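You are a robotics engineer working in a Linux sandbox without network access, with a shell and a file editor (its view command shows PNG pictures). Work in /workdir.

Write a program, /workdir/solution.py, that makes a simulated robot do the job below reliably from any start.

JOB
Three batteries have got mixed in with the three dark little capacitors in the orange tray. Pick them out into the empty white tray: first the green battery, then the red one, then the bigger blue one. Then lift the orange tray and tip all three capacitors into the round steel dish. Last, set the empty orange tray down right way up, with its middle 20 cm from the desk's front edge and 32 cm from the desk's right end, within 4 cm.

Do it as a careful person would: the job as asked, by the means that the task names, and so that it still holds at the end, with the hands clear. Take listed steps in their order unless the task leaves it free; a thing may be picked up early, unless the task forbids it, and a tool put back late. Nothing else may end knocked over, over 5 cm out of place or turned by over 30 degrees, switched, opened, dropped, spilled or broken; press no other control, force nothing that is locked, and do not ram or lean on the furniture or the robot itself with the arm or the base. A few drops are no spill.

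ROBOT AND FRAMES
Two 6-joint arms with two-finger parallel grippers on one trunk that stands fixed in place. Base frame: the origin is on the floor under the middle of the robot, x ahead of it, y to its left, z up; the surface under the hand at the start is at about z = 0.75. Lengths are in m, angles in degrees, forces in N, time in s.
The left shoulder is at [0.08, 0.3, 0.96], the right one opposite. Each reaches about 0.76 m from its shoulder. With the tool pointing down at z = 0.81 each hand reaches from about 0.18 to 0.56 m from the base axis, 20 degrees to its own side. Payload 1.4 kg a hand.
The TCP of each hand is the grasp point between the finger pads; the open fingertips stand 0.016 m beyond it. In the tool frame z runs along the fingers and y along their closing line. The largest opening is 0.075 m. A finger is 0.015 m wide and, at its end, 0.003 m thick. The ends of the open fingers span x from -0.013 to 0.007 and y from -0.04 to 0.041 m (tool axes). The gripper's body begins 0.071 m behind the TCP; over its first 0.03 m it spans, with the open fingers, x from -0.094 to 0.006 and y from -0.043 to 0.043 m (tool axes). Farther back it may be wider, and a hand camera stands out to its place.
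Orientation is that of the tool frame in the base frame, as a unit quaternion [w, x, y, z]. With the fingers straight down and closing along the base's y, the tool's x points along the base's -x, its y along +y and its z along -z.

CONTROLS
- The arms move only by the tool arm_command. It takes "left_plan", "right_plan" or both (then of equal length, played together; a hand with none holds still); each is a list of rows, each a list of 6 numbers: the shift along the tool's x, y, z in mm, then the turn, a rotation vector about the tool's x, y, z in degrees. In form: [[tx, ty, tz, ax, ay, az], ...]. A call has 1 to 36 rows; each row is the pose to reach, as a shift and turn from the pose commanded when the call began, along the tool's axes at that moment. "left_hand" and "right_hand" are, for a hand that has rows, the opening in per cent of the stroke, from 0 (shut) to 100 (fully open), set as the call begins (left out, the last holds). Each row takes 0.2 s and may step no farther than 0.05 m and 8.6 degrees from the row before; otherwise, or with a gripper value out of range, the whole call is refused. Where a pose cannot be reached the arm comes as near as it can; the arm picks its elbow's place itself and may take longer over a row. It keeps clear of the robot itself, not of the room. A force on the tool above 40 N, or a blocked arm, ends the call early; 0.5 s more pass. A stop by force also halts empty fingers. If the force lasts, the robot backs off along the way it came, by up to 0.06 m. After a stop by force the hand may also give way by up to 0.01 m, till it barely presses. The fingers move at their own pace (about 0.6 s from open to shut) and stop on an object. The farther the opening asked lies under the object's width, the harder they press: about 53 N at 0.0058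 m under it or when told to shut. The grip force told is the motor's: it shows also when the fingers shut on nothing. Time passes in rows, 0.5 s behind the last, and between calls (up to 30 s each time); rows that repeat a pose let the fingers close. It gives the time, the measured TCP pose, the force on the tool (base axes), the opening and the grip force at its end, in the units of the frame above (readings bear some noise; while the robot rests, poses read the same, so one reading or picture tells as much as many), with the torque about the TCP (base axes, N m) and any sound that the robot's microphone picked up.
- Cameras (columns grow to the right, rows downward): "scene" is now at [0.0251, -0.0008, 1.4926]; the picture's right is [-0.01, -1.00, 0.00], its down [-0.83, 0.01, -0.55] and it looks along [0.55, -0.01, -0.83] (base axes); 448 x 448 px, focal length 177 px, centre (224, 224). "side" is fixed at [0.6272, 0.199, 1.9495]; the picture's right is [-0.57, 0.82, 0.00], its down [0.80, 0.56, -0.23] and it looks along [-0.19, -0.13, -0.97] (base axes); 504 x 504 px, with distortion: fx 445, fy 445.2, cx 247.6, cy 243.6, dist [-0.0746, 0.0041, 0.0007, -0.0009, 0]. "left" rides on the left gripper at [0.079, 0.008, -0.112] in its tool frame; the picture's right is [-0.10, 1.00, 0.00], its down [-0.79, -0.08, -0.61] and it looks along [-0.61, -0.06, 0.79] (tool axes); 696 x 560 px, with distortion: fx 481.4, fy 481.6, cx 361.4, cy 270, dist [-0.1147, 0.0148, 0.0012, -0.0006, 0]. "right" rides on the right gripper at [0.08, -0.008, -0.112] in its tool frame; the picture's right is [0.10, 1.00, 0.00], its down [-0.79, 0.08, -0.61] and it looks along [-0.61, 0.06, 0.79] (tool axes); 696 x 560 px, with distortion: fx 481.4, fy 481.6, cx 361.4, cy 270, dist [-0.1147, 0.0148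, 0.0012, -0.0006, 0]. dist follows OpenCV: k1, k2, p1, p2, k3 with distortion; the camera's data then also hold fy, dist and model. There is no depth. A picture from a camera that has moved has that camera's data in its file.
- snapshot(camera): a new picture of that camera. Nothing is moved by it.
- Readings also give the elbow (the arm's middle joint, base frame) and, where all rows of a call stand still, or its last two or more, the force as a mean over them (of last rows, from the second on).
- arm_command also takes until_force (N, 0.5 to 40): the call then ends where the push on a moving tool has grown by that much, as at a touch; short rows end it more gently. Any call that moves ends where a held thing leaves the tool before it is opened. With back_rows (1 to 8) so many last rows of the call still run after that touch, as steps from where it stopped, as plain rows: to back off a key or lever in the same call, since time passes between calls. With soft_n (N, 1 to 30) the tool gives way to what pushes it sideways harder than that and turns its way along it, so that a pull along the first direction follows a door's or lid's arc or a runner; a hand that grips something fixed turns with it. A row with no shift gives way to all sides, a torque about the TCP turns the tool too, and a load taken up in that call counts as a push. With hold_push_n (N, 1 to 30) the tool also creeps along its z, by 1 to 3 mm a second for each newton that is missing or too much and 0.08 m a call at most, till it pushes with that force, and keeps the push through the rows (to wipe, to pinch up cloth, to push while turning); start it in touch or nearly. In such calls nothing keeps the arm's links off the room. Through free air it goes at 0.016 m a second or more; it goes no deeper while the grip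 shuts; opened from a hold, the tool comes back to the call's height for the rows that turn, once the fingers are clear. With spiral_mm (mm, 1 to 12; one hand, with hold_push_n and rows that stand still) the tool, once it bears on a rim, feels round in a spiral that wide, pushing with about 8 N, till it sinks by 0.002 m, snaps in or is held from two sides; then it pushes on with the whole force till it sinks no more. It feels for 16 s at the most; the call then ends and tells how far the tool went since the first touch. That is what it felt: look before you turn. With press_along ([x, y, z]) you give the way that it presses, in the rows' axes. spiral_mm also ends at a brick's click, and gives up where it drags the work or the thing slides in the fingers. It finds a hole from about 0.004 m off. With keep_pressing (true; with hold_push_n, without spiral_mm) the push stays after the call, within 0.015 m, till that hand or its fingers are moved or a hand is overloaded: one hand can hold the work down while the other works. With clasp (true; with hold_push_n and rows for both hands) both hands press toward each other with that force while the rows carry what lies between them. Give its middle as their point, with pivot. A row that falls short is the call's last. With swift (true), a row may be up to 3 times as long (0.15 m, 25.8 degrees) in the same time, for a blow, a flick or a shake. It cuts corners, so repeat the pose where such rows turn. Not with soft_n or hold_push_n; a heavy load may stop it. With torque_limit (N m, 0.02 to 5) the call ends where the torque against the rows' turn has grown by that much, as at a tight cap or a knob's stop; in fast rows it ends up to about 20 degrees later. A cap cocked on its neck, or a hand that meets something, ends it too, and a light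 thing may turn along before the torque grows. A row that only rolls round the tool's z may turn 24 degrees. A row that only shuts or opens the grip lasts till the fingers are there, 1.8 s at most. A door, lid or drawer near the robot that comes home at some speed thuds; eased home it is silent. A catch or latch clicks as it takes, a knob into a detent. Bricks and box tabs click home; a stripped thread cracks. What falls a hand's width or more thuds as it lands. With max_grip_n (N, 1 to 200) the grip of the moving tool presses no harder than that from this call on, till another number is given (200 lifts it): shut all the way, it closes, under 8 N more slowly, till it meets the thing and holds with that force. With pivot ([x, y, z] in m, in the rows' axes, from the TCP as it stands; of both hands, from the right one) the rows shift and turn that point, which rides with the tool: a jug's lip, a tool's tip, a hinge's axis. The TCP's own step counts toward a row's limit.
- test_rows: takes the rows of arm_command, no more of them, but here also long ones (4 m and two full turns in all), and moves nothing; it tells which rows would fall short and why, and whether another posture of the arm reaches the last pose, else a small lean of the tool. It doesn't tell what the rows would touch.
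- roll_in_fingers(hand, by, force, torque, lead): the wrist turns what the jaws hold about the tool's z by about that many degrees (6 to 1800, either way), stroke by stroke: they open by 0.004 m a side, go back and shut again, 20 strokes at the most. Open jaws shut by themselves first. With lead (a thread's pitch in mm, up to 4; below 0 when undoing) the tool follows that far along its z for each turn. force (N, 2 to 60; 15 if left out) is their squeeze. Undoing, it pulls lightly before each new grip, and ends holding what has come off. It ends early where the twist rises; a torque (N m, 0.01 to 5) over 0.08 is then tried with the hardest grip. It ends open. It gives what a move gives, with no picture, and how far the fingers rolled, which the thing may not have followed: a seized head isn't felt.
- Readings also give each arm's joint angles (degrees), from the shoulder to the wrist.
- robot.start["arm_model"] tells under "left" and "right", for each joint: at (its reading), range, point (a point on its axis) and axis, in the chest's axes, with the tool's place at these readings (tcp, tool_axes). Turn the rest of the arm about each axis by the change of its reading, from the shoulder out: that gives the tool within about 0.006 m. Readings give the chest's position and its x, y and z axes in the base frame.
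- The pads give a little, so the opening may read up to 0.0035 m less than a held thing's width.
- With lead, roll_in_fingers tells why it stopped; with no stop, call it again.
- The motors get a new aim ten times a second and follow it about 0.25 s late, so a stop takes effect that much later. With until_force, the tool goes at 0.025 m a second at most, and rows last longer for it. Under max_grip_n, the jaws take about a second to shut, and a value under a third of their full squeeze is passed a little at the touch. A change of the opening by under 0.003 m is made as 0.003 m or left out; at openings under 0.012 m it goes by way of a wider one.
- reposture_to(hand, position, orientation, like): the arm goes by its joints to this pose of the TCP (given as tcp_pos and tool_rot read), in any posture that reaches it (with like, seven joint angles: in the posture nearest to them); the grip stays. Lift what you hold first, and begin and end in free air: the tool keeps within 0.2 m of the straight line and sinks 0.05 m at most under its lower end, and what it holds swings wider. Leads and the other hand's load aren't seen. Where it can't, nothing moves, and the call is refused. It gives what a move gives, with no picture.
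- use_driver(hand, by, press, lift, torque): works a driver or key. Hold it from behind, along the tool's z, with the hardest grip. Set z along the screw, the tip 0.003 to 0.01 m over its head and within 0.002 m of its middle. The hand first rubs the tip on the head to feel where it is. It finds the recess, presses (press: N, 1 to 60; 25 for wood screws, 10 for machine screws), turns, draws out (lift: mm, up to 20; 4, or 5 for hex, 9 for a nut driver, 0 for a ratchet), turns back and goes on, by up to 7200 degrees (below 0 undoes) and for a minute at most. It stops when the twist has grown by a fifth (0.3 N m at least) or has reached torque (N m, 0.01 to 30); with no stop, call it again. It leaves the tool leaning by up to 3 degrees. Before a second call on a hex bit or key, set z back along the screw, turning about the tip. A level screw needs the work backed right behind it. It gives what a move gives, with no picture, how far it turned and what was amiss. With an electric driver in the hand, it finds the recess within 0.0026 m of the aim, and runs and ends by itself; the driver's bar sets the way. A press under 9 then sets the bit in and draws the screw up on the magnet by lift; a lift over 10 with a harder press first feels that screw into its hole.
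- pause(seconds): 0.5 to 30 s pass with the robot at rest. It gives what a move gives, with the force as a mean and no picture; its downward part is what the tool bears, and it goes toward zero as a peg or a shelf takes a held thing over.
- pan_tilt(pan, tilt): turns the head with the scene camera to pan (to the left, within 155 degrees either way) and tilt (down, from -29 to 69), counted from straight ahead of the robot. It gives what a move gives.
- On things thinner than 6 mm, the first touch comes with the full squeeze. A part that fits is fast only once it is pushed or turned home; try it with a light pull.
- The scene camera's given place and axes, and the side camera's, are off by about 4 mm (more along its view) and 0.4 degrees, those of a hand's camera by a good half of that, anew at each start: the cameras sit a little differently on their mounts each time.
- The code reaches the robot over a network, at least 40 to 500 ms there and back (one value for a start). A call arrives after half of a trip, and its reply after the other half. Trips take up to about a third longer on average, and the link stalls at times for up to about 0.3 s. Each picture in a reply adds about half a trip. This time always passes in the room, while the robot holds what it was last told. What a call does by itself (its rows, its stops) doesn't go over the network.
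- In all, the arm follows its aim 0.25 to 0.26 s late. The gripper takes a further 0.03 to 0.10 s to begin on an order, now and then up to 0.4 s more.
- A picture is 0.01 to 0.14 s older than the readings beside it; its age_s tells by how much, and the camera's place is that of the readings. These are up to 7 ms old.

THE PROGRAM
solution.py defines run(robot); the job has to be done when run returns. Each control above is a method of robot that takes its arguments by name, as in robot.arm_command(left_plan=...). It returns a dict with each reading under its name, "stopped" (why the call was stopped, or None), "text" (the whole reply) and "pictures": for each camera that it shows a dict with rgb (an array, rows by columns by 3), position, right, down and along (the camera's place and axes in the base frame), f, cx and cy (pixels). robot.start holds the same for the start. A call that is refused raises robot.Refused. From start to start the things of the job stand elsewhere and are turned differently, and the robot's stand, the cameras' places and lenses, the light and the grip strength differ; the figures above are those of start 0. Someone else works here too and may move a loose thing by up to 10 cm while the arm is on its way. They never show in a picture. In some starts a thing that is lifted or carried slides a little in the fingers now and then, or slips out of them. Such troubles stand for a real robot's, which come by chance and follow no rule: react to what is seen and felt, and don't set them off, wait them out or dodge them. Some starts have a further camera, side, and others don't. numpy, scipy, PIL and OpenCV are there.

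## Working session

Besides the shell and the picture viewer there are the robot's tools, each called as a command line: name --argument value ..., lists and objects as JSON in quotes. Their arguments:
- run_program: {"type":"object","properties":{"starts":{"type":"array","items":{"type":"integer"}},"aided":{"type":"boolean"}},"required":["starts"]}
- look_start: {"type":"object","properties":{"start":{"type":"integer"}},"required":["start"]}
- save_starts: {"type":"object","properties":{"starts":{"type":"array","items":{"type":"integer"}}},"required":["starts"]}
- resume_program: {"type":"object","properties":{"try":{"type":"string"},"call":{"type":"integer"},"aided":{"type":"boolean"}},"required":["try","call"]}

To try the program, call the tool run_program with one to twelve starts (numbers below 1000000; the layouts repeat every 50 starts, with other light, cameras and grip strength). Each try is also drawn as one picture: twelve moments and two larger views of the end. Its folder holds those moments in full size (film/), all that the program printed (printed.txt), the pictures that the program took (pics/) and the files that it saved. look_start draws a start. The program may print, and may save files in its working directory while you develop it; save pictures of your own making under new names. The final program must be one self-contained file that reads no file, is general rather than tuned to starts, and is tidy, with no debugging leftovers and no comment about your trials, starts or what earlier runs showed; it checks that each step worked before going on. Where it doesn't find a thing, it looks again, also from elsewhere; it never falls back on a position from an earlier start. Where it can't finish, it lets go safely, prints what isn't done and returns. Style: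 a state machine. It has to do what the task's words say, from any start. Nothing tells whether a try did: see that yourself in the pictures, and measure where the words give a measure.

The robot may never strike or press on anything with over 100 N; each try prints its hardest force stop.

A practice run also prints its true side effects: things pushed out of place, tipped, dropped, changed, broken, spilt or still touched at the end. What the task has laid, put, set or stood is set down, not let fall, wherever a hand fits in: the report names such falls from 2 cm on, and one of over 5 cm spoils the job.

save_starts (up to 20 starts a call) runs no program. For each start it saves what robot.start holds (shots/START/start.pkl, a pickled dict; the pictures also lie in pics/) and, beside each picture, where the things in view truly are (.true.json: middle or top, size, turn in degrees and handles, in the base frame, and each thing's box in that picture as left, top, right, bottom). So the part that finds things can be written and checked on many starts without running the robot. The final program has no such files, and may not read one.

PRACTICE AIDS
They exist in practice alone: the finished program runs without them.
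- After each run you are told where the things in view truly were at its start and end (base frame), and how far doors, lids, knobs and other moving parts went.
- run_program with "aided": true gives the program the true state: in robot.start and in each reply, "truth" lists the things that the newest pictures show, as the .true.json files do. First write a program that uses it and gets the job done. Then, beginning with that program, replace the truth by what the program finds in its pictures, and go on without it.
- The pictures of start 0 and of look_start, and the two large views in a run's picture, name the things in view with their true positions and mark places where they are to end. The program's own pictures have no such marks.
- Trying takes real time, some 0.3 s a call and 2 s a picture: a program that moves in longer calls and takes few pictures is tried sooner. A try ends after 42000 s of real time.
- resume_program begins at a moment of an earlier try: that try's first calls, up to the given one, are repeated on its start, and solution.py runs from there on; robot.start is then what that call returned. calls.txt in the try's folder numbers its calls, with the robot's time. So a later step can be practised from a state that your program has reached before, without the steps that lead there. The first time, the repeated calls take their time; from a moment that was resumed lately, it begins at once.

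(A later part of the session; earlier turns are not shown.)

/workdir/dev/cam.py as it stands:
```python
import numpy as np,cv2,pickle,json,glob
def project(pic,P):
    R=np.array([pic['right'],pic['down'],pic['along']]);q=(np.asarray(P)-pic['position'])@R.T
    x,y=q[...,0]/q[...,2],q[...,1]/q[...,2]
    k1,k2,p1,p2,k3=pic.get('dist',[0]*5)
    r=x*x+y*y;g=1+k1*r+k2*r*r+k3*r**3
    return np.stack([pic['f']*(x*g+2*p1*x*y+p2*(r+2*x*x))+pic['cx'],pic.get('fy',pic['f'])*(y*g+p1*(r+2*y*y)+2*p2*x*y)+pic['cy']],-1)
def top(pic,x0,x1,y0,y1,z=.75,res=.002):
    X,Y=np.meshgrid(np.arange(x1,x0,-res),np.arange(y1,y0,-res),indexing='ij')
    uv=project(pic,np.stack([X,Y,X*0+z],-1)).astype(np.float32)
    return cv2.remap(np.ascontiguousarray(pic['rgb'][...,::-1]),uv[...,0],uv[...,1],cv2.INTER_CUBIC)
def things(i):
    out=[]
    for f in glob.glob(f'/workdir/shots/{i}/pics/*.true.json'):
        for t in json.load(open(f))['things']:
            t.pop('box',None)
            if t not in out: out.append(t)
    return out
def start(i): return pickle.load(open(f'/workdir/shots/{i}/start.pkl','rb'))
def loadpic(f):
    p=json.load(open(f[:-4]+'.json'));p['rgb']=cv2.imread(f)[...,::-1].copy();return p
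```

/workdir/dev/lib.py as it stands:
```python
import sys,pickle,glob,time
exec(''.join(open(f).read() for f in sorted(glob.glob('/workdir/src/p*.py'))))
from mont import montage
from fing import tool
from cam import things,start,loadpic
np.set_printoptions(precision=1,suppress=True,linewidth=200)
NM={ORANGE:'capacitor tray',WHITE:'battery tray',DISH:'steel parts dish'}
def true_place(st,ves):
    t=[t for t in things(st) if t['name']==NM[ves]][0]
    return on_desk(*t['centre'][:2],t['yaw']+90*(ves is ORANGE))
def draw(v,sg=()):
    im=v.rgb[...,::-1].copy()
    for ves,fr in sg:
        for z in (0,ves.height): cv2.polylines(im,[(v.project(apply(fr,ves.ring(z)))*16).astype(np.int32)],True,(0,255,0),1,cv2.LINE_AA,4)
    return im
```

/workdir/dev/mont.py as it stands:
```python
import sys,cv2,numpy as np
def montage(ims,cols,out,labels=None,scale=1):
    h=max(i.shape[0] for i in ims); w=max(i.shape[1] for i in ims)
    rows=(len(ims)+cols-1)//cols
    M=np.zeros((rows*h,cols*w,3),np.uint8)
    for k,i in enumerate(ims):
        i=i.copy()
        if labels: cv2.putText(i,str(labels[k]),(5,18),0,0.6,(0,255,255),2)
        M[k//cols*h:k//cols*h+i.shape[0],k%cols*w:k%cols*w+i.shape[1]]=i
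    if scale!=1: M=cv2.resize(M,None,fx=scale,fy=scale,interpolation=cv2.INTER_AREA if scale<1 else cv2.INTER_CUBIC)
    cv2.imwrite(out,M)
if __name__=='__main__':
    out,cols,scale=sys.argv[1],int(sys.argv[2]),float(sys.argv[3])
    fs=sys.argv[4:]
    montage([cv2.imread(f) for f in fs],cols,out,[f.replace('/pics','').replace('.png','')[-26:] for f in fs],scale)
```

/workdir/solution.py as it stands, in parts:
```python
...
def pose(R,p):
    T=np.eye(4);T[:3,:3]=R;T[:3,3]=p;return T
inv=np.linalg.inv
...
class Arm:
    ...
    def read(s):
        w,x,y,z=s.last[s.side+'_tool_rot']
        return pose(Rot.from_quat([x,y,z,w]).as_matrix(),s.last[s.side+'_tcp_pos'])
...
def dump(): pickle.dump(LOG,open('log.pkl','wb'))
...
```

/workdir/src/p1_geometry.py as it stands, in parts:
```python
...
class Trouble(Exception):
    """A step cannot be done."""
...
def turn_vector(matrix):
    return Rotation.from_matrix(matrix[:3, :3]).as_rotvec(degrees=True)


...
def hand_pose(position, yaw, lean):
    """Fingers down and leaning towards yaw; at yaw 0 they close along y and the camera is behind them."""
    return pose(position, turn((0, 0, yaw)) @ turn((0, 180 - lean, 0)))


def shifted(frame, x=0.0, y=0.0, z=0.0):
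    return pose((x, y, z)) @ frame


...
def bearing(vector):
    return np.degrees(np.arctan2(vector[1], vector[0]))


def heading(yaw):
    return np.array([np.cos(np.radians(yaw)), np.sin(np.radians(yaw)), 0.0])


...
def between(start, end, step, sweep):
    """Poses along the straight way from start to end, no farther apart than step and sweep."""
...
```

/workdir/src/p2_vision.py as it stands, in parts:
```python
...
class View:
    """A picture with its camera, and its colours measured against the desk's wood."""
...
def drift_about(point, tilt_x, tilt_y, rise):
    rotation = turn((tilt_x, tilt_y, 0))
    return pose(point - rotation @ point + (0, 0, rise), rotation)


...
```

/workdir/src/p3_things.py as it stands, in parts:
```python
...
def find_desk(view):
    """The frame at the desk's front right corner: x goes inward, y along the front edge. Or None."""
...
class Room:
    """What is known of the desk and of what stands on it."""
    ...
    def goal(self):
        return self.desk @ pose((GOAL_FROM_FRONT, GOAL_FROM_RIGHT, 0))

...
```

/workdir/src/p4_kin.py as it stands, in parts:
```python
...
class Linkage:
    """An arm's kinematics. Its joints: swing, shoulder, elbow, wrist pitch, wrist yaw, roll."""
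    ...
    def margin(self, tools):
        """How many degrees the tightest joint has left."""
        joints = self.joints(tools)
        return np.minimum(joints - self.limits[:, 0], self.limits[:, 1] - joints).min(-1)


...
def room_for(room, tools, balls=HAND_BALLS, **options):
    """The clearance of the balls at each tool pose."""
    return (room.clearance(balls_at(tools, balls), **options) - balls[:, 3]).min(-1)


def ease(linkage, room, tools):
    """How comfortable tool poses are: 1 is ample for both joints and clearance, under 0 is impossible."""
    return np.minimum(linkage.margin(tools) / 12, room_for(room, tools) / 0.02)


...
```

View /workdir/start0/pics/000_scene.png

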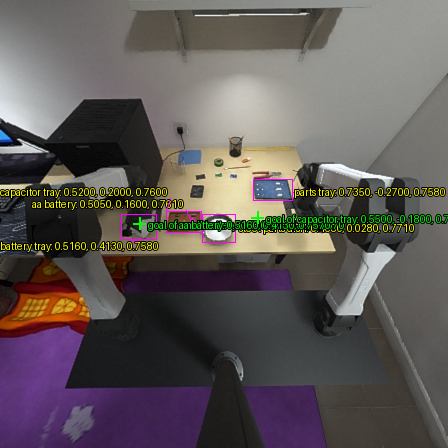

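View /workdir/start0/pics/000_side.png

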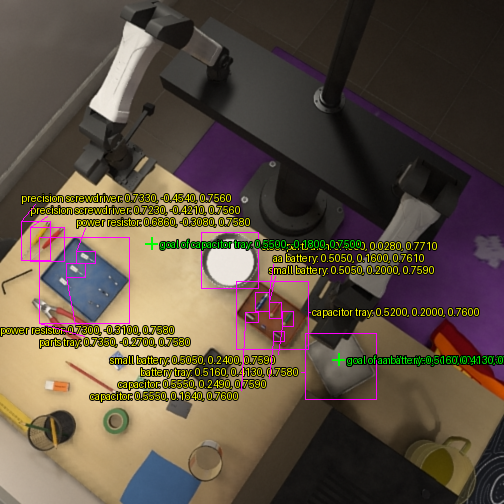

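```bash
cd /workdir; cat solution.py | tail -40; cat dev/tv.py dev/t_scene.py; ls runs/005_start5 runs/005_start5/pics; python3 - <<'E'
import sys; sys.path.insert(0,'dev')
from cam import *
for t in things(0): print(t)
E
```

```text
                D=inv(s.cmd)@T; rows.append([*map(float,D[:3,3]*1000),*map(float,np.degrees(logR(D[:3,:3])))])
            a={s.side+'_plan':rows}
            if hand is not None:a[s.side+'_hand']=hand
            s.last=s.r.arm_command(**a,**kw); s.cmd=part[-1]
            if s.last['stopped']: print('STOP',s.last['stopped']);break
        s.report()
        return s.last
    def report(s):
        R=s.read()
        print(s.side,'t',s.last['clock'],'cmd',s.cmd[:3,3],'err mm',(R[:3,3]-s.cmd[:3,3])*1000,'deg',np.degrees(logR(R[:3,:3]@s.cmd[:3,:3].T)).round(1),'F',s.last[s.side+'_wrist_force'],'w',s.last[s.side+'_grip_width'],s.last[s.side+'_grasp_force'],'q',s.last[s.side+'_joint angles'],'pics',list(s.last.get('pictures',{})))
LOG=[]
def snap(robot,cam,tag=''):
    r=robot.snapshot(camera=cam); LOG.append((tag,cam,r)); return r
def dump(): pickle.dump(LOG,open('log.pkl','wb'))
def truth(robot,name):
    return [t for t in robot.start['truth'] if t['name']==name]
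def run(robot):
    L=Arm(robot,'left');R=Arm(robot,'right')
    g=lambda n:np.array(truth(robot,n)[0]['centre'])
    o,w,d=g('capacitor tray'),g('battery tray'),g('steel parts dish')
    def S(A,tag):
        r=robot.snapshot(camera=A.side);r['read']=A.last;r['cmd']=A.cmd;LOG.append((tag,A.side,r))
    P=lambda th,p,yaw=0:pose(rz(yaw)@ry(-th)@DOWN,p)
    L.move(P(10,[.27,.42,.95]));snap(robot,'scene','park')
    L.move(P(20,[w[0]-.10,w[1],.88]));S(L,'white')
    L.move(P(25,[w[0]-.03,w[1],.81]),hand=14);S(L,'white')
    L.move(P(25,[w[0]-.05,w[1],.86]),P(20,[o[0]-.10,o[1],.88]),hand=100);S(L,'orange')
    L.move(P(25,[o[0]-.03,o[1]+.04,.82]),hand=42);S(L,'orange')
    L.move(P(25,[o[0]-.02,o[1]-.04,.80]));S(L,'orange')
    L.move(P(25,[o[0]-.05,o[1],.87]),P(20,[d[0]-.11,d[1]+.02,.89],-20),hand=100);S(L,'dish')
    L.move(P(-20,[o[0]-.07,o[1]-.02,.87],80),hand=40);S(L,'orange')
    L.move(P(-25,[o[0]-.055,o[1],.81],88));S(L,'orange')
    L.move(P(-20,[o[0]-.07,o[1]-.02,.87],80),P(10,[.3,.35,.93]))
    R.move(P(10,[d[0]-.12,d[1]-.1,.92],35));S(R,'dish')
    R.move(P(20,[o[0]-.14,o[1]-.1,.90],30));S(R,'orange')
    R.move(P(20,[o[0]-.02,o[1]-.42,.88],0),P(20,[o[0]-.02,o[1]-.42,.79],0),hand=30);S(R,'desk')
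    for k in range(10):
        T=R.cmd.copy();T[2,3]-=.005;R.move(T)
    T=R.cmd.copy();T[2,3]+=.1;R.move(T)
    dump()
import sys,pickle,glob,time
exec(open('/workdir/src/p1_geometry.py').read()+open('/workdir/src/p2_vision.py').read())
from mont import montage
from fing import tool
from cam import things,start
np.set_printoptions(precision=1,suppress=True,linewidth=200)
NM={ORANGE:'capacitor tray',WHITE:'battery tray',DISH:'steel parts dish'}
def draw(v,sg):
    im=v.rgb[...,::-1].copy()
    cs=cv2.findContours((~v.free).astype(np.uint8),cv2.RETR_EXTERNAL,cv2.CHAIN_APPROX_NONE)[0];cv2.drawContours(im,cs,-1,(255,0,255),1)
    for ves,s in sg:
        for z in (0,ves.height): cv2.polylines(im,[(v.project(apply(s.frame,ves.ring(z)))*16).astype(np.int32)],True,(0,255,0),1,cv2.LINE_AA,4)
    return im
if __name__=='__main__':
  for st in map(int,sys.argv[1:]):
    ims=[]
    for tag,cam,r in pickle.load(open(f'../runs/005_start{st}/log.pkl','rb')):
        p=r['pictures'][cam]
        v=View(p) if cam=='scene' else View(p,tool(r['read'],cam),r['read'][cam+'_grip_width'])
        sg=[];line=''
        for ves in NM:
            t=[t for t in things(st) if t['name']==NM[ves]][0]
            s=find_vessel(v,ves,np.array(t['centre']))
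            if s:
                sg.append((ves,s))
                line+=' |%s %.2f d%.1f xy%s yaw%.1f tilt%s z%.1f'%(ves.name[:2],s.score,s.doubt*1e3,(s.level[:2,3]-t['centre'][:2])*1e3,wrap(yaw_of(s.level)-t['yaw']-90*(ves is ORANGE),180)*(ves is not DISH),turn_vector(s.drift)[:2],1e3*(apply(s.drift,(v.tool if v.tool is not None else v.camera)[:3,3])-(v.tool if v.tool is not None else v.camera)[:3,3])[2])
        print(st,tag[:2],cam[0],line);ims.append(draw(v,sg))
    montage(ims[1:],4,'m1.png',scale=.6)
from lib import *
E=[];P={v:[] for v in NM};ims=[]
for st in range(60):
    s=start(st);v=View(s['pictures']['scene']);d=find_desk(v);o=true_place(st,ORANGE)
    if d is None: print(st,'no desk');d=shifted(o,-.17,-.7)
    else: E.append([*(d[:2,3]+d[:2,:2]@(.2,.32)-o[:2,3]-(.03,-.38))*1e3,yaw_of(d)])
    room=Room(v,d)
    for ves in NM:
        if ves in room.places:
            e=(room.places[ves]-true_place(st,ves))[:2,3]*1e3
            if norm(e)>30: print(st,ves.name,e)
            else:P[ves].append(e)
        elif ves is not WHITE: print(st,'missing',ves.name)
    if st in(0,2,6,7):
        im=np.dstack([from_above(v,v.rgb[...,k]) for k in (2,1,0)]).astype(np.uint8)
        im[room.to_clutter==0]//=2;im[room.to_clutter==0,1]+=100;im[room.to_tall==0]=(0,0,200);ims.append(im[::-1,::-1])
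E=np.array(E);print('goal err',E.mean(0),E.std(0),abs(E).max(0))
for ves in P: print(ves.name,len(P[ves]),np.mean(P[ves],0),np.std(P[ves],0))
montage(ims,2,'m1.png',scale=1.2)
s=start(0);L=Linkage(s,'left');T=tool(s,'left');print(L.joints(T),s['left_joint angles'],abs(L.tool(L.joints(T))-T).max(),L.cross*1e3,L.wrist)
for tag,cam,r in pickle.load(open(f'../runs/005_start5/log.pkl','rb'))[6:9]:
    T=tool(r['read'],cam);print(L.joints(T),r['read'][cam+'_joint angles'],abs(L.tool(L.joints(T))-T).max())
runs/005_start5:
calls.txt
film
film.png
log.pkl
pics
printed.txt
solution.py

runs/005_start5/pics:
000_left.json
000_left.png
000_right.json
000_right.png
000_scene.json
000_scene.png
000_side.json
000_side.png
002_scene.json
002_scene.png
004_left.json
004_left.png
006_left.json
006_left.png
009_left.json
009_left.png
011_left.json
011_left.png
013_left.json
013_left.png
016_left.json
016_left.png
018_left.json
018_left.png
021_left.json
021_left.png
025_right.json
025_right.png
027_right.json
027_right.png
030_right.json
030_right.png
{'name': 'small battery', 'centre': [0.505, 0.24, 0.759], 'size': [0.044, 0.01, 0.01], 'yaw': 0.0, 'tilt': 0, 'foot_top_z': [0.754, 0.764]}
{'name': 'battery tray', 'centre': [0.516, 0.413, 0.758], 'size': [0.13, 0.15, 0.016], 'yaw': -27.0, 'tilt': 0, 'foot_top_z': [0.75, 0.766]}
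{'name': 'small battery', 'centre': [0.505, 0.2, 0.759], 'size': [0.044, 0.01, 0.01], 'yaw': 0.0, 'tilt': 0, 'foot_top_z': [0.754, 0.764]}
{'name': 'aa battery', 'centre': [0.505, 0.16, 0.761], 'size': [0.05, 0.014, 0.015], 'yaw': 0.0, 'tilt': 0, 'foot_top_z': [0.754, 0.768]}
{'name': 'capacitor tray', 'centre': [0.52, 0.2, 0.76], 'size': [0.16, 0.11, 0.02], 'yaw': -90.0, 'tilt': 0, 'foot_top_z': [0.75, 0.77]}
{'name': 'steel parts dish', 'centre': [0.468, 0.028, 0.771], 'size': [0.15, 0.146, 0.042], 'yaw': 178.0, 'tilt': 0, 'foot_top_z': [0.75, 0.792]}
{'name': 'capacitor', 'centre': [0.555, 0.249, 0.759], 'size': [0.038, 0.009, 0.009], 'yaw': -90.0, 'tilt': 0, 'foot_top_z': [0.754, 0.763]}
{'name': 'capacitor', 'centre': [0.558, 0.209, 0.758], 'size': [0.03, 0.007, 0.007], 'yaw': -90.0, 'tilt': 0, 'foot_top_z': [0.754, 0.761]}
{'name': 'capacitor', 'centre': [0.555, 0.164, 0.76], 'size': [0.043, 0.012, 0.012], 'yaw': -90.0, 'tilt': 0, 'foot_top_z': [0.754, 0.766]}
{'name': 'bare desk strip', 'top': [0.48, 0.07, 0.75], 'size': [1.1, 0.24], 'yaw': -90.0}
{'name': 'power resistor', 'centre': [0.686, -0.308, 0.758], 'size': [0.068, 0.01, 0.009], 'yaw': -84.0, 'tilt': 0, 'foot_top_z': [0.754, 0.763]}
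{'name': 'glass fuse', 'centre': [0.692, -0.202, 0.757], 'size': [0.032, 0.006, 0.006], 'yaw': -98.0, 'tilt': 0, 'foot_top_z': [0.754, 0.76]}
{'name': 'precision screwdriver', 'centre': [0.723, -0.421, 0.756], 'size': [0.127, 0.012, 0.012], 'yaw': -6.0, 'tilt': 0, 'foot_top_z': [0.75, 0.762]}
{'name': 'power resistor', 'centre': [0.73, -0.31, 0.758], 'size': [0.068, 0.01, 0.009], 'yaw': -89.0, 'tilt': 0, 'foot_top_z': [0.754, 0.763]}
{'name': 'parts tray', 'centre': [0.735, -0.27, 0.758], 'size': [0.2, 0.15, 0.016], 'yaw': -92.0, 'tilt': 0, 'foot_top_z': [0.75, 0.766]}
{'name': 'precision screwdriver', 'centre': [0.733, -0.454, 0.756], 'size': [0.127, 0.012, 0.012], 'yaw': 3.0, 'tilt': 0, 'foot_top_z': [0.75, 0.762]}
```

```bash
cd /workdir/dev; python3 tv.py 6 12 46 5
```

```text
6 pa s  |or 0.78 d2.0 xy[10.7  5.3] yaw0.3 tilt[-0.  0.] z-0.0 |wh 0.77 d2.6 xy[11.   3.5] yaw0.2 tilt[-0.  0.] z-0.0 |st 0.89 d2.1 xy[7.7 6.1] yaw-0.0 tilt[-0.  0.] z-0.0
6 wh l  |or 0.96 d3.4 xy[ 4. -3.] yaw-0.5 tilt[-1.6  0.8] z-2.2 |wh 0.92 d1.0 xy[ 4.2 -0.5] yaw-0.4 tilt[-1.8  0.3] z-3.9
6 wh l  |or 0.77 d8.3 xy[-27.   23.7] yaw89.9 tilt[-0.9 -0.3] z-0.5 |wh 0.69 d0.5 xy[6.3 1.5] yaw-1.5 tilt[-5.1  0.5] z-9.3
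6 or l  |or 0.99 d1.9 xy[ 2.9 -2.6] yaw0.2 tilt[-1.7  1.6] z-2.8 |wh 0.99 d3.4 xy[3.  2.9] yaw0.0 tilt[-2.8  0.8] z-2.2 |st 0.99 d5.3 xy[-0.5 -0.1] yaw0.0 tilt[-1.7  1. ] z0.0
6 or l  |or 0.97 d0.7 xy[2.7 0. ] yaw-0.2 tilt[-2.  1.] z-3.8 |wh 0.71 d3.5 xy[-1.5  0.1] yaw-0.1 tilt[-2.4 -0.3] z-1.8 |st 0.97 d10.4 xy[-6.7  2.5] yaw0.0 tilt[-1.8  0.4] z0.2
6 or l  |or 1.00 d0.8 xy[ 1.4 -2.3] yaw0.2 tilt[-1.6  0.8] z-4.2 |st 0.92 d7.5 xy[-1.5 -1.7] yaw0.0 tilt[-1.8  0.5] z-1.6
6 di l  |or 0.78 d9.3 xy[-4.6 -3.7] yaw-0.0 tilt[-1.7  0.1] z-1.0 |st 0.98 d1.0 xy[ 3.5 -5.5] yaw0.0 tilt[-2.5  0.4] z-6.2
6 or l  |or 0.99 d2.2 xy[ 5.8 -0.5] yaw0.9 tilt[-1.2  0.5] z-0.1
6 or l  |or 0.99 d1.2 xy[5.6 0.5] yaw0.7 tilt[-1.1  0.5] z0.6
6 di r  |or 0.85 d4.8 xy[ 1.2 12.1] yaw0.7 tilt[ 2.3 -1.4] z1.2 |st 0.99 d1.5 xy[0.5 8.8] yaw0.0 tilt[ 2.5 -2.5] z2.8
6 or r  |or 0.93 d1.7 xy[-4.  14.5] yaw0.5 tilt[ 3.2 -1.7] z4.9 |wh 0.74 d7.9 xy[-8.3  9.7] yaw19.6 tilt[6.8 3.5] z1.5 |st 0.99 d3.0 xy[ 0.7 11.5] yaw0.0 tilt[ 3.2 -2.4] z0.7
6 de r 
12 pa s  |or 0.90 d1.5 xy[ 6.5 -2. ] yaw0.7 tilt[-0.  0.] z-0.0 |wh 0.79 d2.1 xy[ 5.1 -1.1] yaw-0.7 tilt[-0.  0.] z-0.0 |st 0.94 d1.5 xy[ 3.3 -3.5] yaw0.0 tilt[-0. -0.] z0.0
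12 wh l  |or 0.77 d10.0 xy[-23.3  14.3] yaw89.9 tilt[0.6 0.6] z-0.1 |wh 0.99 d1.3 xy[ 7.7 -5.5] yaw-1.0 tilt[0.5 1.7] z1.4
12 wh l  |wh 0.61 d0.8 xy[ 8.5 -5.2] yaw-1.2 tilt[0.3 1.4] z-1.7
12 or l  |or 0.99 d1.9 xy[ 7.1 -3.6] yaw-1.2 tilt[0.2 2.5] z0.9 |st 0.99 d3.1 xy[-0.5 -2.9] yaw0.0 tilt[-0.4  1.8] z-1.3
12 or l  |or 0.98 d0.7 xy[ 4.6 -1.4] yaw-1.1 tilt[0.  2.2] z-0.6
12 or l  |or 0.93 d0.8 xy[ 5.3 -3.1] yaw-0.8 tilt[0.6 1.7] z-1.0
12 di l  |or 0.95 d3.0 xy[12.4 -1. ] yaw-1.6 tilt[-0.2  1.4] z-1.4 |st 0.99 d1.0 xy[ 3.4 -3.7] yaw0.0 tilt[0.1 0.9] z-0.4
12 or l  |or 0.93 d2.7 xy[ 4.  -1.1] yaw-0.6 tilt[0.1 1.7] z-0.5
12 or l  |or 0.99 d1.1 xy[2.6 0. ] yaw-0.6 tilt[-0.1  1.2] z-0.3
12 di r  |st 0.99 d2.0 xy[4.5 9.1] yaw0.0 tilt[ 1.1 -0.5] z-0.9
12 or r  |or 0.99 d1.5 xy[ 5.  13.1] yaw1.0 tilt[ 1.1 -0.7] z0.9 |wh 0.87 d7.4 xy[-6.3  7.5] yaw1.7 tilt[ 1.8 -1.2] z0.6 |st 1.00 d2.4 xy[3.2 9.2] yaw0.0 tilt[ 0.9 -1.5] z2.1
12 de r 
46 pa s  |or 0.88 d1.5 xy[8.4 5.8] yaw0.8 tilt[-0.  0.] z-0.0 |wh 0.89 d1.7 xy[9.1 9.3] yaw-0.0 tilt[-0.  0.] z-0.0
46 wh l  |or 0.86 d9.9 xy[-10.1  23.4] yaw-87.2 tilt[-1.  -0.7] z0.5 |wh 0.99 d1.3 xy[5.  5.5] yaw2.2 tilt[-1.8 -0.1] z0.6
46 wh l  |wh 0.70 d0.9 xy[3.9 3.7] yaw2.0 tilt[-1.8 -0. ] z0.1
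46 or l  |or 0.99 d1.8 xy[1.3 3.6] yaw2.7 tilt[-2.4  1.9] z-0.3
46 or l  |or 0.98 d0.7 xy[2.6 3.3] yaw2.2 tilt[-3.   1.2] z-1.5
46 or l  |or 1.00 d0.8 xy[-1.5 -0.2] yaw2.5 tilt[-2.6  1.1] z-1.9
46 di l  |or 0.98 d3.6 xy[-6.2 11.6] yaw2.4 tilt[-2.4  2.5] z-1.9 |st 0.97 d1.0 xy[-2.5  5.4] yaw0.0 tilt[-2.8  1.8] z-1.3
46 or l  |or 0.95 d2.9 xy[1.3 1.9] yaw3.3 tilt[-0.9  1.2] z1.8
46 or l  |or 0.99 d1.1 xy[2.7 3.2] yaw3.0 tilt[-1.7  1.4] z3.8
46 di r  |or 0.98 d6.2 xy[-4.1 13.5] yaw2.0 tilt[-0.8  2.3] z-1.5 |st 0.99 d1.5 xy[0.8 5.4] yaw0.0 tilt[-0.5  2.3] z-2.9
46 or r  |or 0.99 d1.5 xy[5.7 4.5] yaw2.7 tilt[-0.9  2. ] z-2.2 |st 1.00 d4.5 xy[ 4.9 -3.7] yaw0.0 tilt[-0.5 -0.2] z-0.8
46 de r 
5 pa s  |or 0.85 d1.8 xy[9.4 4.6] yaw1.0 tilt[-0.  0.] z-0.0 |wh 0.84 d2.1 xy[6.4 4.8] yaw1.2 tilt[-0.  0.] z-0.0 |st 0.92 d1.8 xy[6.7 3.2] yaw-0.0 tilt[0. 0.] z-0.0
5 wh l  |or 0.67 d8.6 xy[-17.6  20.1] yaw-88.1 tilt[-0.9 -0.4] z0.7 |wh 0.99 d1.4 xy[ 3.2 -1.8] yaw1.6 tilt[-0.5  0.1] z0.7
5 wh l  |wh 0.87 d0.8 xy[ 2.6 -2.1] yaw0.9 tilt[-1.5  0.3] z0.8
5 or l  |or 0.99 d1.8 xy[ 1.4 -2. ] yaw1.7 tilt[-1.7  1.2] z1.9 |st 0.99 d3.8 xy[ 2.9 -4.5] yaw-0.0 tilt[-2.1  0.4] z0.7
5 or l  |or 0.98 d0.7 xy[ 2.  -0.5] yaw1.3 tilt[-2.2  0.7] z0.9
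5 or l  |or 0.93 d1.0 xy[-1.6 -4.9] yaw1.8 tilt[-1.5  0.4] z0.6
5 di l  |or 0.95 d3.1 xy[-3.6  1.8] yaw1.1 tilt[-2.1  1. ] z-0.7 |st 0.99 d1.0 xy[-3.9 -2.2] yaw-0.0 tilt[-2.3  0.5] z0.7
5 or l  |or 0.95 d3.0 xy[3.2 0.6] yaw2.2 tilt[-0.6  0.8] z2.1
5 or l  |or 0.99 d1.2 xy[3.2 2.3] yaw1.9 tilt[-1.1  0.8] z3.4
5 di r  |st 0.99 d1.8 xy[2.  4.6] yaw-0.0 tilt[1.5 0.6] z1.6
5 or r  |or 0.99 d1.5 xy[4.4 5.9] yaw-0.9 tilt[2.1 0.9] z1.0 |st 0.99 d3.0 xy[-1.7  6.1] yaw-0.0 tilt[1.4 0.1] z0.0
5 de r 
```

View /workdir/dev/m1.png

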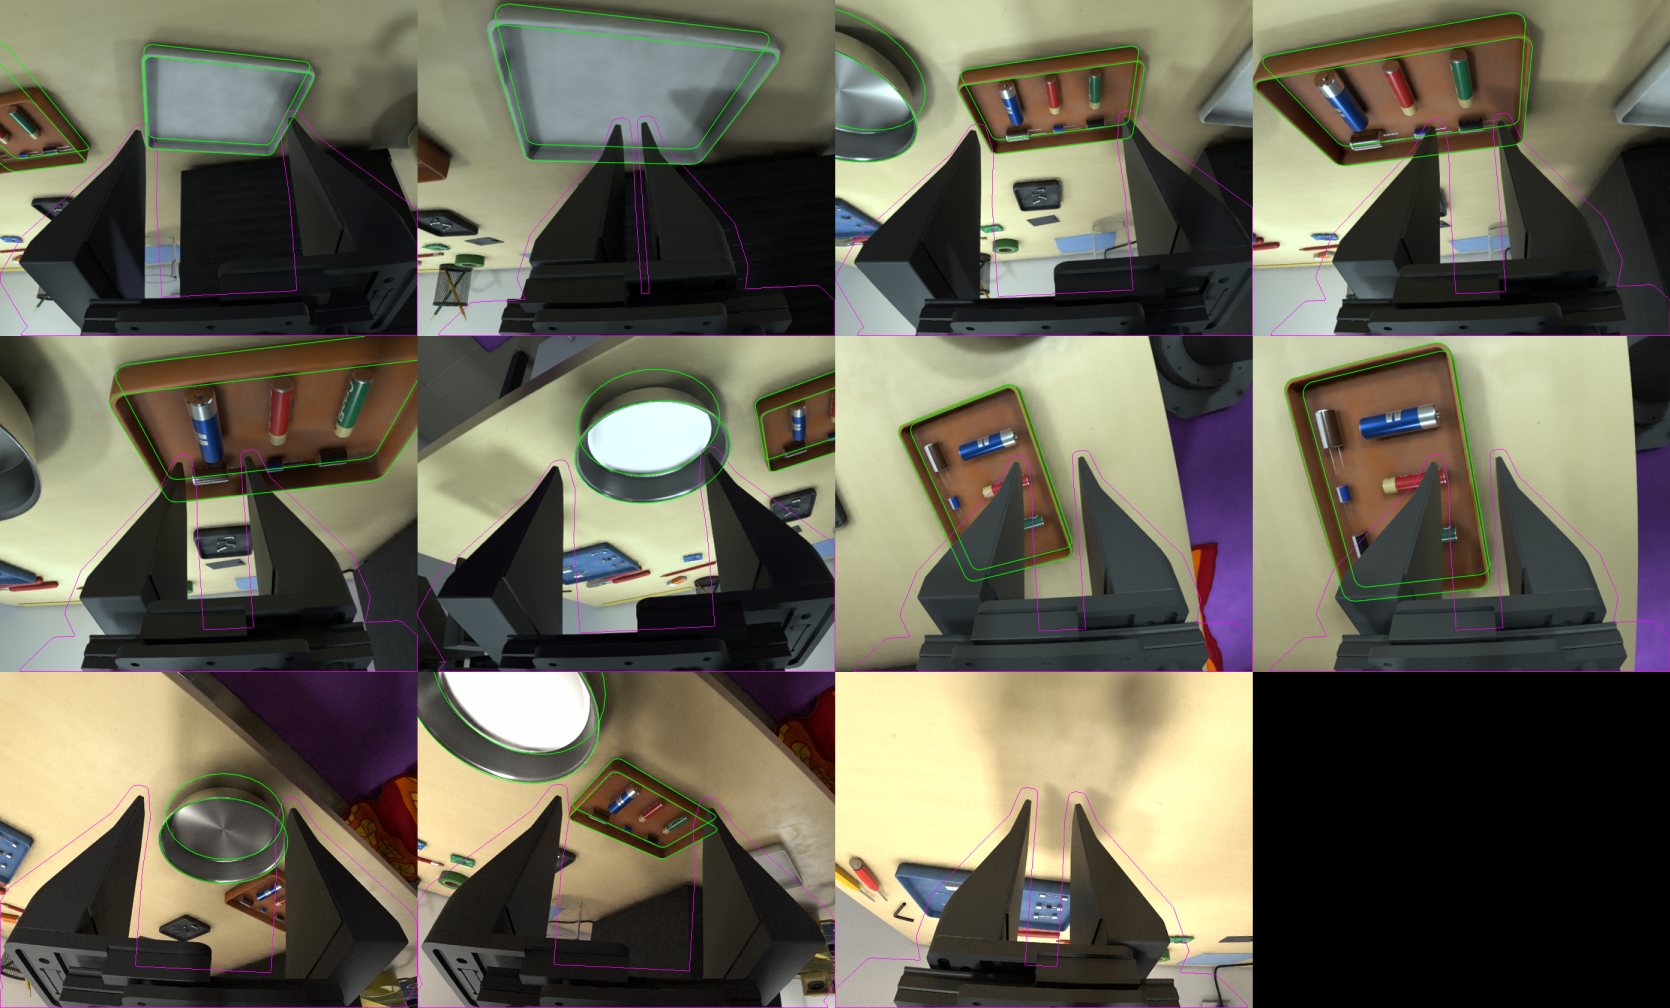

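```bash
cd /workdir; head -c 1500 runs/005_start5/calls.txt; echo; df -h . | tail -1; du -sh runs; python3 - <<'E'
import pickle
L=pickle.load(open('runs/005_start5/log.pkl','rb'))
print(L[3][2]['read']['text']); print(L[3][2]['text'])
s=pickle.load(open('shots/0/start.pkl','rb'))
print(s['arm_model']['left']['range'], s['arm_model']['left']['at'])
E
```

```text
1 2.2 s arm_command
2 2.3 s snapshot
3 4.5 s arm_command
4 4.5 s snapshot
5 6.1 s arm_command
6 6.2 s snapshot
7 9.2 s arm_command
8 9.2 s snapshot
9 10.8 s arm_command
10 10.9 s snapshot
11 12.3 s arm_command
12 12.4 s snapshot
13 15.4 s arm_command
14 15.4 s snapshot
15 19.8 s arm_command
16 19.9 s snapshot
17 21.3 s arm_command
18 21.4 s snapshot
19 25.8 s arm_command
20 27.7 s arm_command
21 27.8 s snapshot
22 30.0 s arm_command
23 30.0 s snapshot
24 33.9 s arm_command
25 33.9 s snapshot
26 34.9 s arm_command
27 35.9 s arm_command
28 36.9 s arm_command
29 37.9 s arm_command
30 38.8 s arm_command
31 39.8 s arm_command
32 40.8 s arm_command
33 41.8 s arm_command
34 42.8 s arm_command
35 43.7 s arm_command
36 45.3 s arm_command

/dev/vda        252G  1.9G   80G   3% /
107M	runs
clock: 9.2
left_tcp_pos: [0.4192, 0.0985, 0.8797]
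left_tool_rot: [0.177, 0.001, 0.984, -0.004]
left_wrist_force: [-3.9, 3.0, -0.6]
left_wrist_torque: [-0.04, -0.05, -0.01]
left_grip_width: 0.075
left_grasp_force: 0.1
left_joint angles: [30.4, 25.5, 0.0, 96.0, 40.5, 99.8, 28.6]
left_elbow: [0.1751, 0.2319, 1.198]
right_tcp_pos: [0.3971, -0.3002, 0.884]
right_tool_rot: [0.001, -0.004, 1.0, -0.004]
right_wrist_force: [0.0, 0.7, -0.2]
right_wrist_torque: [-0.02, 0.01, 0.01]
right_grip_width: 0.075
right_grasp_force: 0.0
right_joint angles: [0.2, 26.8, 0.0, 93.4, 59.7, 90.4, -0.3]
right_elbow: [0.1991, -0.2991, 1.1959]
left joints allow a turn about the tool's z of: [150.0, -90.0]
chest position: [-0.0, 0.0001, 0.9599]
chest axes: [[1.0, 0.0, 0.0], [0.0, 1.0, 0.0], [0.0, 0.0, 1.0]]
head pan, tilt: [-3.9, 63.6]
taken
[[-148.0, 173.0], [-88.0, 118.0], [0.0, 0.0], [2.0, 175.0], [-88.0, 88.0], [2.0, 178.0], [-118.0, 118.0]] [-0.46, 26.63, 0.0, 93.31, 59.9, 89.49, -0.26]
```

```bash
cd /workdir; cat > src/p6_arm.py <<'E'


# ---------------------------------------------------------------- driving an arm

class Arm:
    """Moves one arm. aim is the pose last commanded; the soft joints leave the tool a little off it."""
    STROKE = 0.075

    def __init__(self, robot, side):
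        self.robot, self.side, self.reply = robot, side, robot.start
        self.linkage = Linkage(robot.start, side)
        self.aim = self.tool
        self.errors = np.zeros(3)  # the hand's tilt and height errors in the last good sighting
        outward = 1 if side == "left" else -1
        self.rest = hand_pose((0.22, 0.46 * outward, 0.94), 40 * outward, 0)

    @property
    def tool(self):
        w, x, y, z = self.reply[self.side + "_tool_rot"]
        return pose(self.reply[self.side + "_tcp_pos"], Rotation.from_quat((x, y, z, w)).as_matrix())

    @property
    def opening(self):
        return self.reply[self.side + "_grip_width"]

    @property
    def drift(self):
        return drift_about(self.tool[:3, 3], *self.errors)

    def look(self):
        return View(self.robot.snapshot(camera=self.side)["pictures"][self.side], self.tool, self.opening)

    def follow(self, poses, opening=None, **options):
        """Goes through poses, one to a row."""
        if opening is not None:
            options[self.side + "_hand"] = float(np.clip(100 * opening / self.STROKE, 0, 100))
        for first in range(0, len(poses), 36):
            part = poses[first:first + 36]
            steps = [inv(self.aim) @ tool for tool in part]
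            options[self.side + "_plan"] = [[*map(float, 1000 * step[:3, 3]), *map(float, turn_vector(step))]
                                            for step in steps]
            self.reply = self.robot.arm_command(**options)
            self.aim = part[-1]
            dbg_move(self, len(part))  #D
            miss = inv(self.aim) @ self.tool
            astray = norm(miss[:3, 3]) > 0.03 or norm(turn_vector(miss)) > 10
            if self.reply["stopped"] or astray:
                self.aim = self.tool
                raise Trouble(f"the {self.side} arm was stopped: {self.reply['stopped'] or 'it fell short'}")

    def move(self, *targets, step=0.03, sweep=7.0, **options):
        """Goes straight from target to target and comes to rest."""
        poses = [self.aim]
        for target in targets:
            poses += between(poses[-1], target, step, sweep)
        self.follow(poses[1:] + poses[-1:], **options)

    def set_fingers(self, opening):
        self.follow([self.aim] * 4, opening)

    def corrected(self, target):
        """The aim that brings the tool to a target if the arm goes on trailing as it does now."""
        tool = self.tool
        return pose(target[:3, 3] + self.aim[:3, 3] - tool[:3, 3], self.aim[:3, :3] @ tool[:3, :3].T @ target[:3, :3])

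    def rise(self, height):
        """Lifts the tool, drawing it toward the shoulder where it cannot go straight up."""
        inward = -heading(bearing(self.aim[:3, 3] - self.linkage.foot))
        ends = np.array([shifted(self.aim, *inward[:2] * height * part, height) for part in (0, 0.25, 0.5, 1)])
        self.move(ends[np.minimum(self.linkage.margin(ends), 3).argmax()], step=0.015)

    def routes(self, target):
        """Ways to a target, the lowest first: straight, then by the joints."""
        for height in (0.0, 0.02, 0.04, 0.07, 0.11, 0.16):
            start, end = shifted(self.aim, z=height), shifted(target, z=height)
            yield [start, end, target]
            level = max(start[2, 3], end[2, 3])
            yield [shifted(start, z=level - start[2, 3]), shifted(end, z=level - end[2, 3]), target]
            joints = np.linspace(self.linkage.joints(start), self.linkage.joints(end), 12)
            yield [self.linkage.tool(angles) for angles in joints] + [target]

    def travel(self, room, target, load=TIP_BALLS, step=0.03, sweep=7.0, **options):
        """Goes to a target clear of everything; load is balls that cover what is at the fingers."""
        balls = np.vstack([HAND_BALLS, load])
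        ends = np.array([self.aim, target])
        needed = min(0.012, room_for(room, ends, balls).min() - 0.003)
        least = min(3.0, self.linkage.margin(ends).min() - 1)
        for route in self.routes(target):
            poses = [self.aim]
            for waypoint in route:
                if not np.allclose(waypoint, poses[-1], atol=1e-4):
                    poses += between(poses[-1], waypoint, step, sweep)
            tools = np.array(poses)
            if self.linkage.margin(tools).min() > least and room_for(room, tools, balls).min() > needed:
                return self.follow(poses[1:] + poses[-1:], **options)
        raise Trouble(f"the {self.side} arm finds no clear way")

    def easiest(self, room, tools, costs=0.0):
        """The most comfortable of some tool poses, each less its cost."""
        tools = np.array(tools)
        comfort = ease(self.linkage, room, tools)
        if comfort.max() < 0.1:
            raise Trouble(f"the {self.side} arm cannot get there")
        return tools[np.where(comfort < 0.1, -np.inf, np.minimum(comfort, 1) - costs).argmax()]

    def look_at(self, room, place, yaw=None, distance=1.0):
        """Takes a picture with a place of the desk just beyond the open fingers."""
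        yaw = bearing(place - self.linkage.foot) / 2 if yaw is None else yaw
        choices = np.array(list(itertools.product(np.arange(-90, 91, 15), (-10, 0, 10, 20, 30, 40))))
        tools = [hand_pose(place, yaw + swerve, lean) @ pose(np.array((0.031, 0, -0.13)) * distance)
                 for swerve, lean in choices]
        costs = abs(choices[:, 0]) / 200 + abs(choices[:, 1] - 15) / 100
        self.travel(room, self.easiest(room, tools, costs), opening=self.STROKE)
        return self.look()
E
cat > dev/debug.py <<'E'


import pickle, time
np.set_printoptions(precision=1, suppress=True, linewidth=200)
DBG = []
CALLS = []
def dbg(*a):
    DBG.append(' '.join(str(x) for x in a))
def dbg_move(arm, n):
    r, t = arm.reply, arm.tool
    dbg(f"  #{len(CALLS)} {arm.side[0]} n{n} t{r['clock']} aim{arm.aim[:3,3]*1e3} lag{(t[:3,3]-arm.aim[:3,3])*1e3} {turn_vector(t[:3,:3]@arm.aim[:3,:3].T)} w{arm.opening*1e3:.1f} F{np.array(r[arm.side+'_wrist_force'])} m{arm.linkage.margin(arm.aim):.0f}", r['stopped'] or '')
class Recorder:
    def __init__(s, robot):
        s.r = robot; s.start = robot.start; s.Refused = robot.Refused; s.truth = robot.start.get('truth')
    def __getattr__(s, name):
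        def call(**kw):
            reply = getattr(s.r, name)(**kw)
            CALLS.append((name, kw, reply))
            if reply.get('truth'): s.truth = reply['truth']
            if name == 'snapshot': dbg(f"  #{len(CALLS)} snap", kw['camera'])
            return reply
        return call
def dbg_truth(robot, *names):
    for t in robot.truth or []:
        if t['name'] in names: dbg('    TRUE', t['name'], np.array(t['centre'])*1e3, t['yaw'], t['tilt'])
def dbg_save(robot):
    open('dbg.txt', 'w').write('\n'.join(DBG) + '\n')
    pickle.dump((robot.start, CALLS), open('log.pkl', 'wb'))
_run = run
def run(robot):
    robot = Recorder(robot)
    try:
        (globals().get('experiment') or _run)(robot)
    finally:
        dbg_save(robot)
E
cat > build.sh <<'E'
#!/bin/bash
# ./build.sh clean | debug [extra files]
cd /workdir
mode=$1; shift
if [ "$mode" = clean ]; then cat src/p*.py | grep -v '#D$' > solution.py
else cat src/p*.py dev/debug.py "$@" > solution.py; fi
python3 -c "import ast;ast.parse(open('solution.py').read())" && wc -l solution.py
E
chmod +x build.sh
cat > src/p7_job.py <<'E'


def run(robot):
    pass
E
cat > dev/x_bulk.py <<'E'
def experiment(robot):
    L,R=Arm(robot,'left'),Arm(robot,'right')
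    L.move(L.rest);R.move(R.rest)
    v=View(robot.snapshot(camera='scene')['pictures']['scene']);room=Room(v,find_desk(v))
    g=room.goal[:3,3];dbg(g*1e3)
    for lean,z0 in ((20,.79),(50,.80),(65,.83),(-45,.81)):
        p=g+(0.0,-.04,0) if lean>0 else g+(-.1,-.1,0)
        yaw=50 if lean>0 else 70
        if lean>0: p=g+(-.03,0,0)
        T=hand_pose((p[0],p[1],z0),yaw,lean);dbg('lean',lean,R.linkage.joints(T))
        R.move(shifted(T,z=.08),T,opening=0.02)
        for k in range(10):
            z=R.tool[2,3]
            try:R.move(shifted(R.aim,z=-.006))
            except Trouble as t: dbg(t);break
            if R.tool[2,3]-R.aim[2,3]>.017:break
        R.move(shifted(R.aim,z=.1))
    R.move(hand_pose((.36,-.1,.97),90,60),opening=.075)
    L.move(hand_pose((.40,.12,.90),0,0),opening=.02);R.look()
E
./build.sh debug dev/x_bulk.py; python3 - <<'E'
import sys;sys.path.insert(0,'dev')
from lib import *
for i in range(12): print(i,true_place(i,ORANGE)[:2,3]*100,true_place(i,DISH)[:2,3]*100,true_place(i,WHITE)[:2,3]*100)
E
```

```text
793 solution.py
0 [52. 20.] [46.8  2.8] [51.6 41.3]
1 [47. 10.] [ 41. -10.] [45.3 36. ]
2 [57. 15.] [56.3 -2.9] [57.  38.3]
3 [57. 15.] [54.7 -6. ] [57.5 36.9]
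4 [52. 10.] [ 46. -10.] [52.1 38. ]
5 [52. 10.] [45.3 -8.7] [52.5 34.5]
6 [57. 10.] [64.7 -9.5] [55.5 31.4]
7 [47. 20.] [44.9  1.3] [46.5 47.6]
8 [57. 20.] [49.2  0.8] [55.7 42.2]
9 [47. 15.] [51.2 -4.1] [47.6 40.2]
10 [52. 15.] [45.9 -3.5] [51.2 42.6]
11 [52. 15.] [44.4 -4.1] [50.3 35.2]
```

run_program --starts '[0]' --aided true

```text
start 0: the program crashed; ended at 47 s after 35 calls; force stops 0; side effects: none; picture: runs/006_start0/film.png
truly, at the start (base frame, m): small battery middle [0.505, 0.24, 0.759], turned 0.0 degrees; battery tray middle [0.516, 0.413, 0.758], turned -27.0 degrees; small battery middle [0.505, 0.2, 0.759], turned 0.0 degrees; aa battery middle [0.505, 0.16, 0.761], turned 0.0 degrees; capacitor tray middle [0.52, 0.2, 0.76], turned -90.0 degrees; steel parts dish middle [0.468, 0.028, 0.771], turned 178.0 degrees; capacitor middle [0.555, 0.249, 0.759], turned -90.0 degrees; capacitor middle [0.558, 0.209, 0.758], turned -90.0 degrees; capacitor middle [0.555, 0.164, 0.76], turned -90.0 degrees; bare desk strip top [0.48, 0.07, 0.75], turned -90.0 degrees; power resistor middle [0.686, -0.308, 0.758], turned -84.0 degrees; glass fuse middle [0.692, -0.202, 0.757], turned -98.0 degrees; precision screwdriver middle [0.723, -0.421, 0.756], turned -6.0 degrees; power resistor middle [0.73, -0.31, 0.758], turned -89.0 degrees; parts tray middle [0.735, -0.27, 0.758], turned -92.0 degrees; precision screwdriver middle [0.733, -0.454, 0.756], turned 3.0 degrees
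truly, at the end (base frame, m): small battery middle [0.505, 0.24, 0.759], turned 0.0 degrees; battery tray middle [0.516, 0.413, 0.758], turned -27.0 degrees; small battery middle [0.505, 0.2, 0.759], turned 0.0 degrees; aa battery middle [0.505, 0.16, 0.761], turned 0.0 degrees; capacitor tray middle [0.52, 0.2, 0.76], turned -90.0 degrees; steel parts dish middle [0.468, 0.028, 0.771], turned 178.0 degrees; capacitor middle [0.555, 0.249, 0.759], turned -90.0 degrees; capacitor middle [0.558, 0.209, 0.758], turned -90.0 degrees; capacitor middle [0.555, 0.164, 0.76], turned -90.0 degrees; bare desk strip top [0.48, 0.07, 0.75], turned -90.0 degrees; power resistor middle [0.686, -0.308, 0.758], turned -84.0 degrees; glass fuse middle [0.692, -0.202, 0.757], turned -98.0 degrees; power resistor middle [0.73, -0.31, 0.758], turned -89.0 degrees; parts tray middle [0.735, -0.27, 0.758], turned -92.0 degrees; precision screwdriver middle [0.723, -0.421, 0.756], turned -6.0 degrees; blown fuse middle [0.732, -0.204, 0.757], turned -88.0 degrees
Traceback (most recent call last):
  File "solution.py", line 772, in run
    (globals().get('experiment') or _run)(robot)
    ~~~~~~~~~~~~~~~~~~~~~~~~~~~~~~~~~~~~~^^^^^^^
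  File "solution.py", line 785, in experiment
    R.move(shifted(T,z=.08),T,opening=0.02)
    ~~~~~~^^^^^^^^^^^^^^^^^^^^^^^^^^^^^^^^^
  File "solution.py", line 677, in move
    self.follow(poses[1:] + poses[-1:], **options)
    ~~~~~~~~~~~^^^^^^^^^^^^^^^^^^^^^^^^^^^^^^^^^^^
  File "solution.py", line 670, in follow
    raise Trouble(f"the {self.side} arm was stopped: {self.reply['stopped'] or 'it fell short'}")
<run_path>.Trouble: the right arm was stopped: it fell short
```

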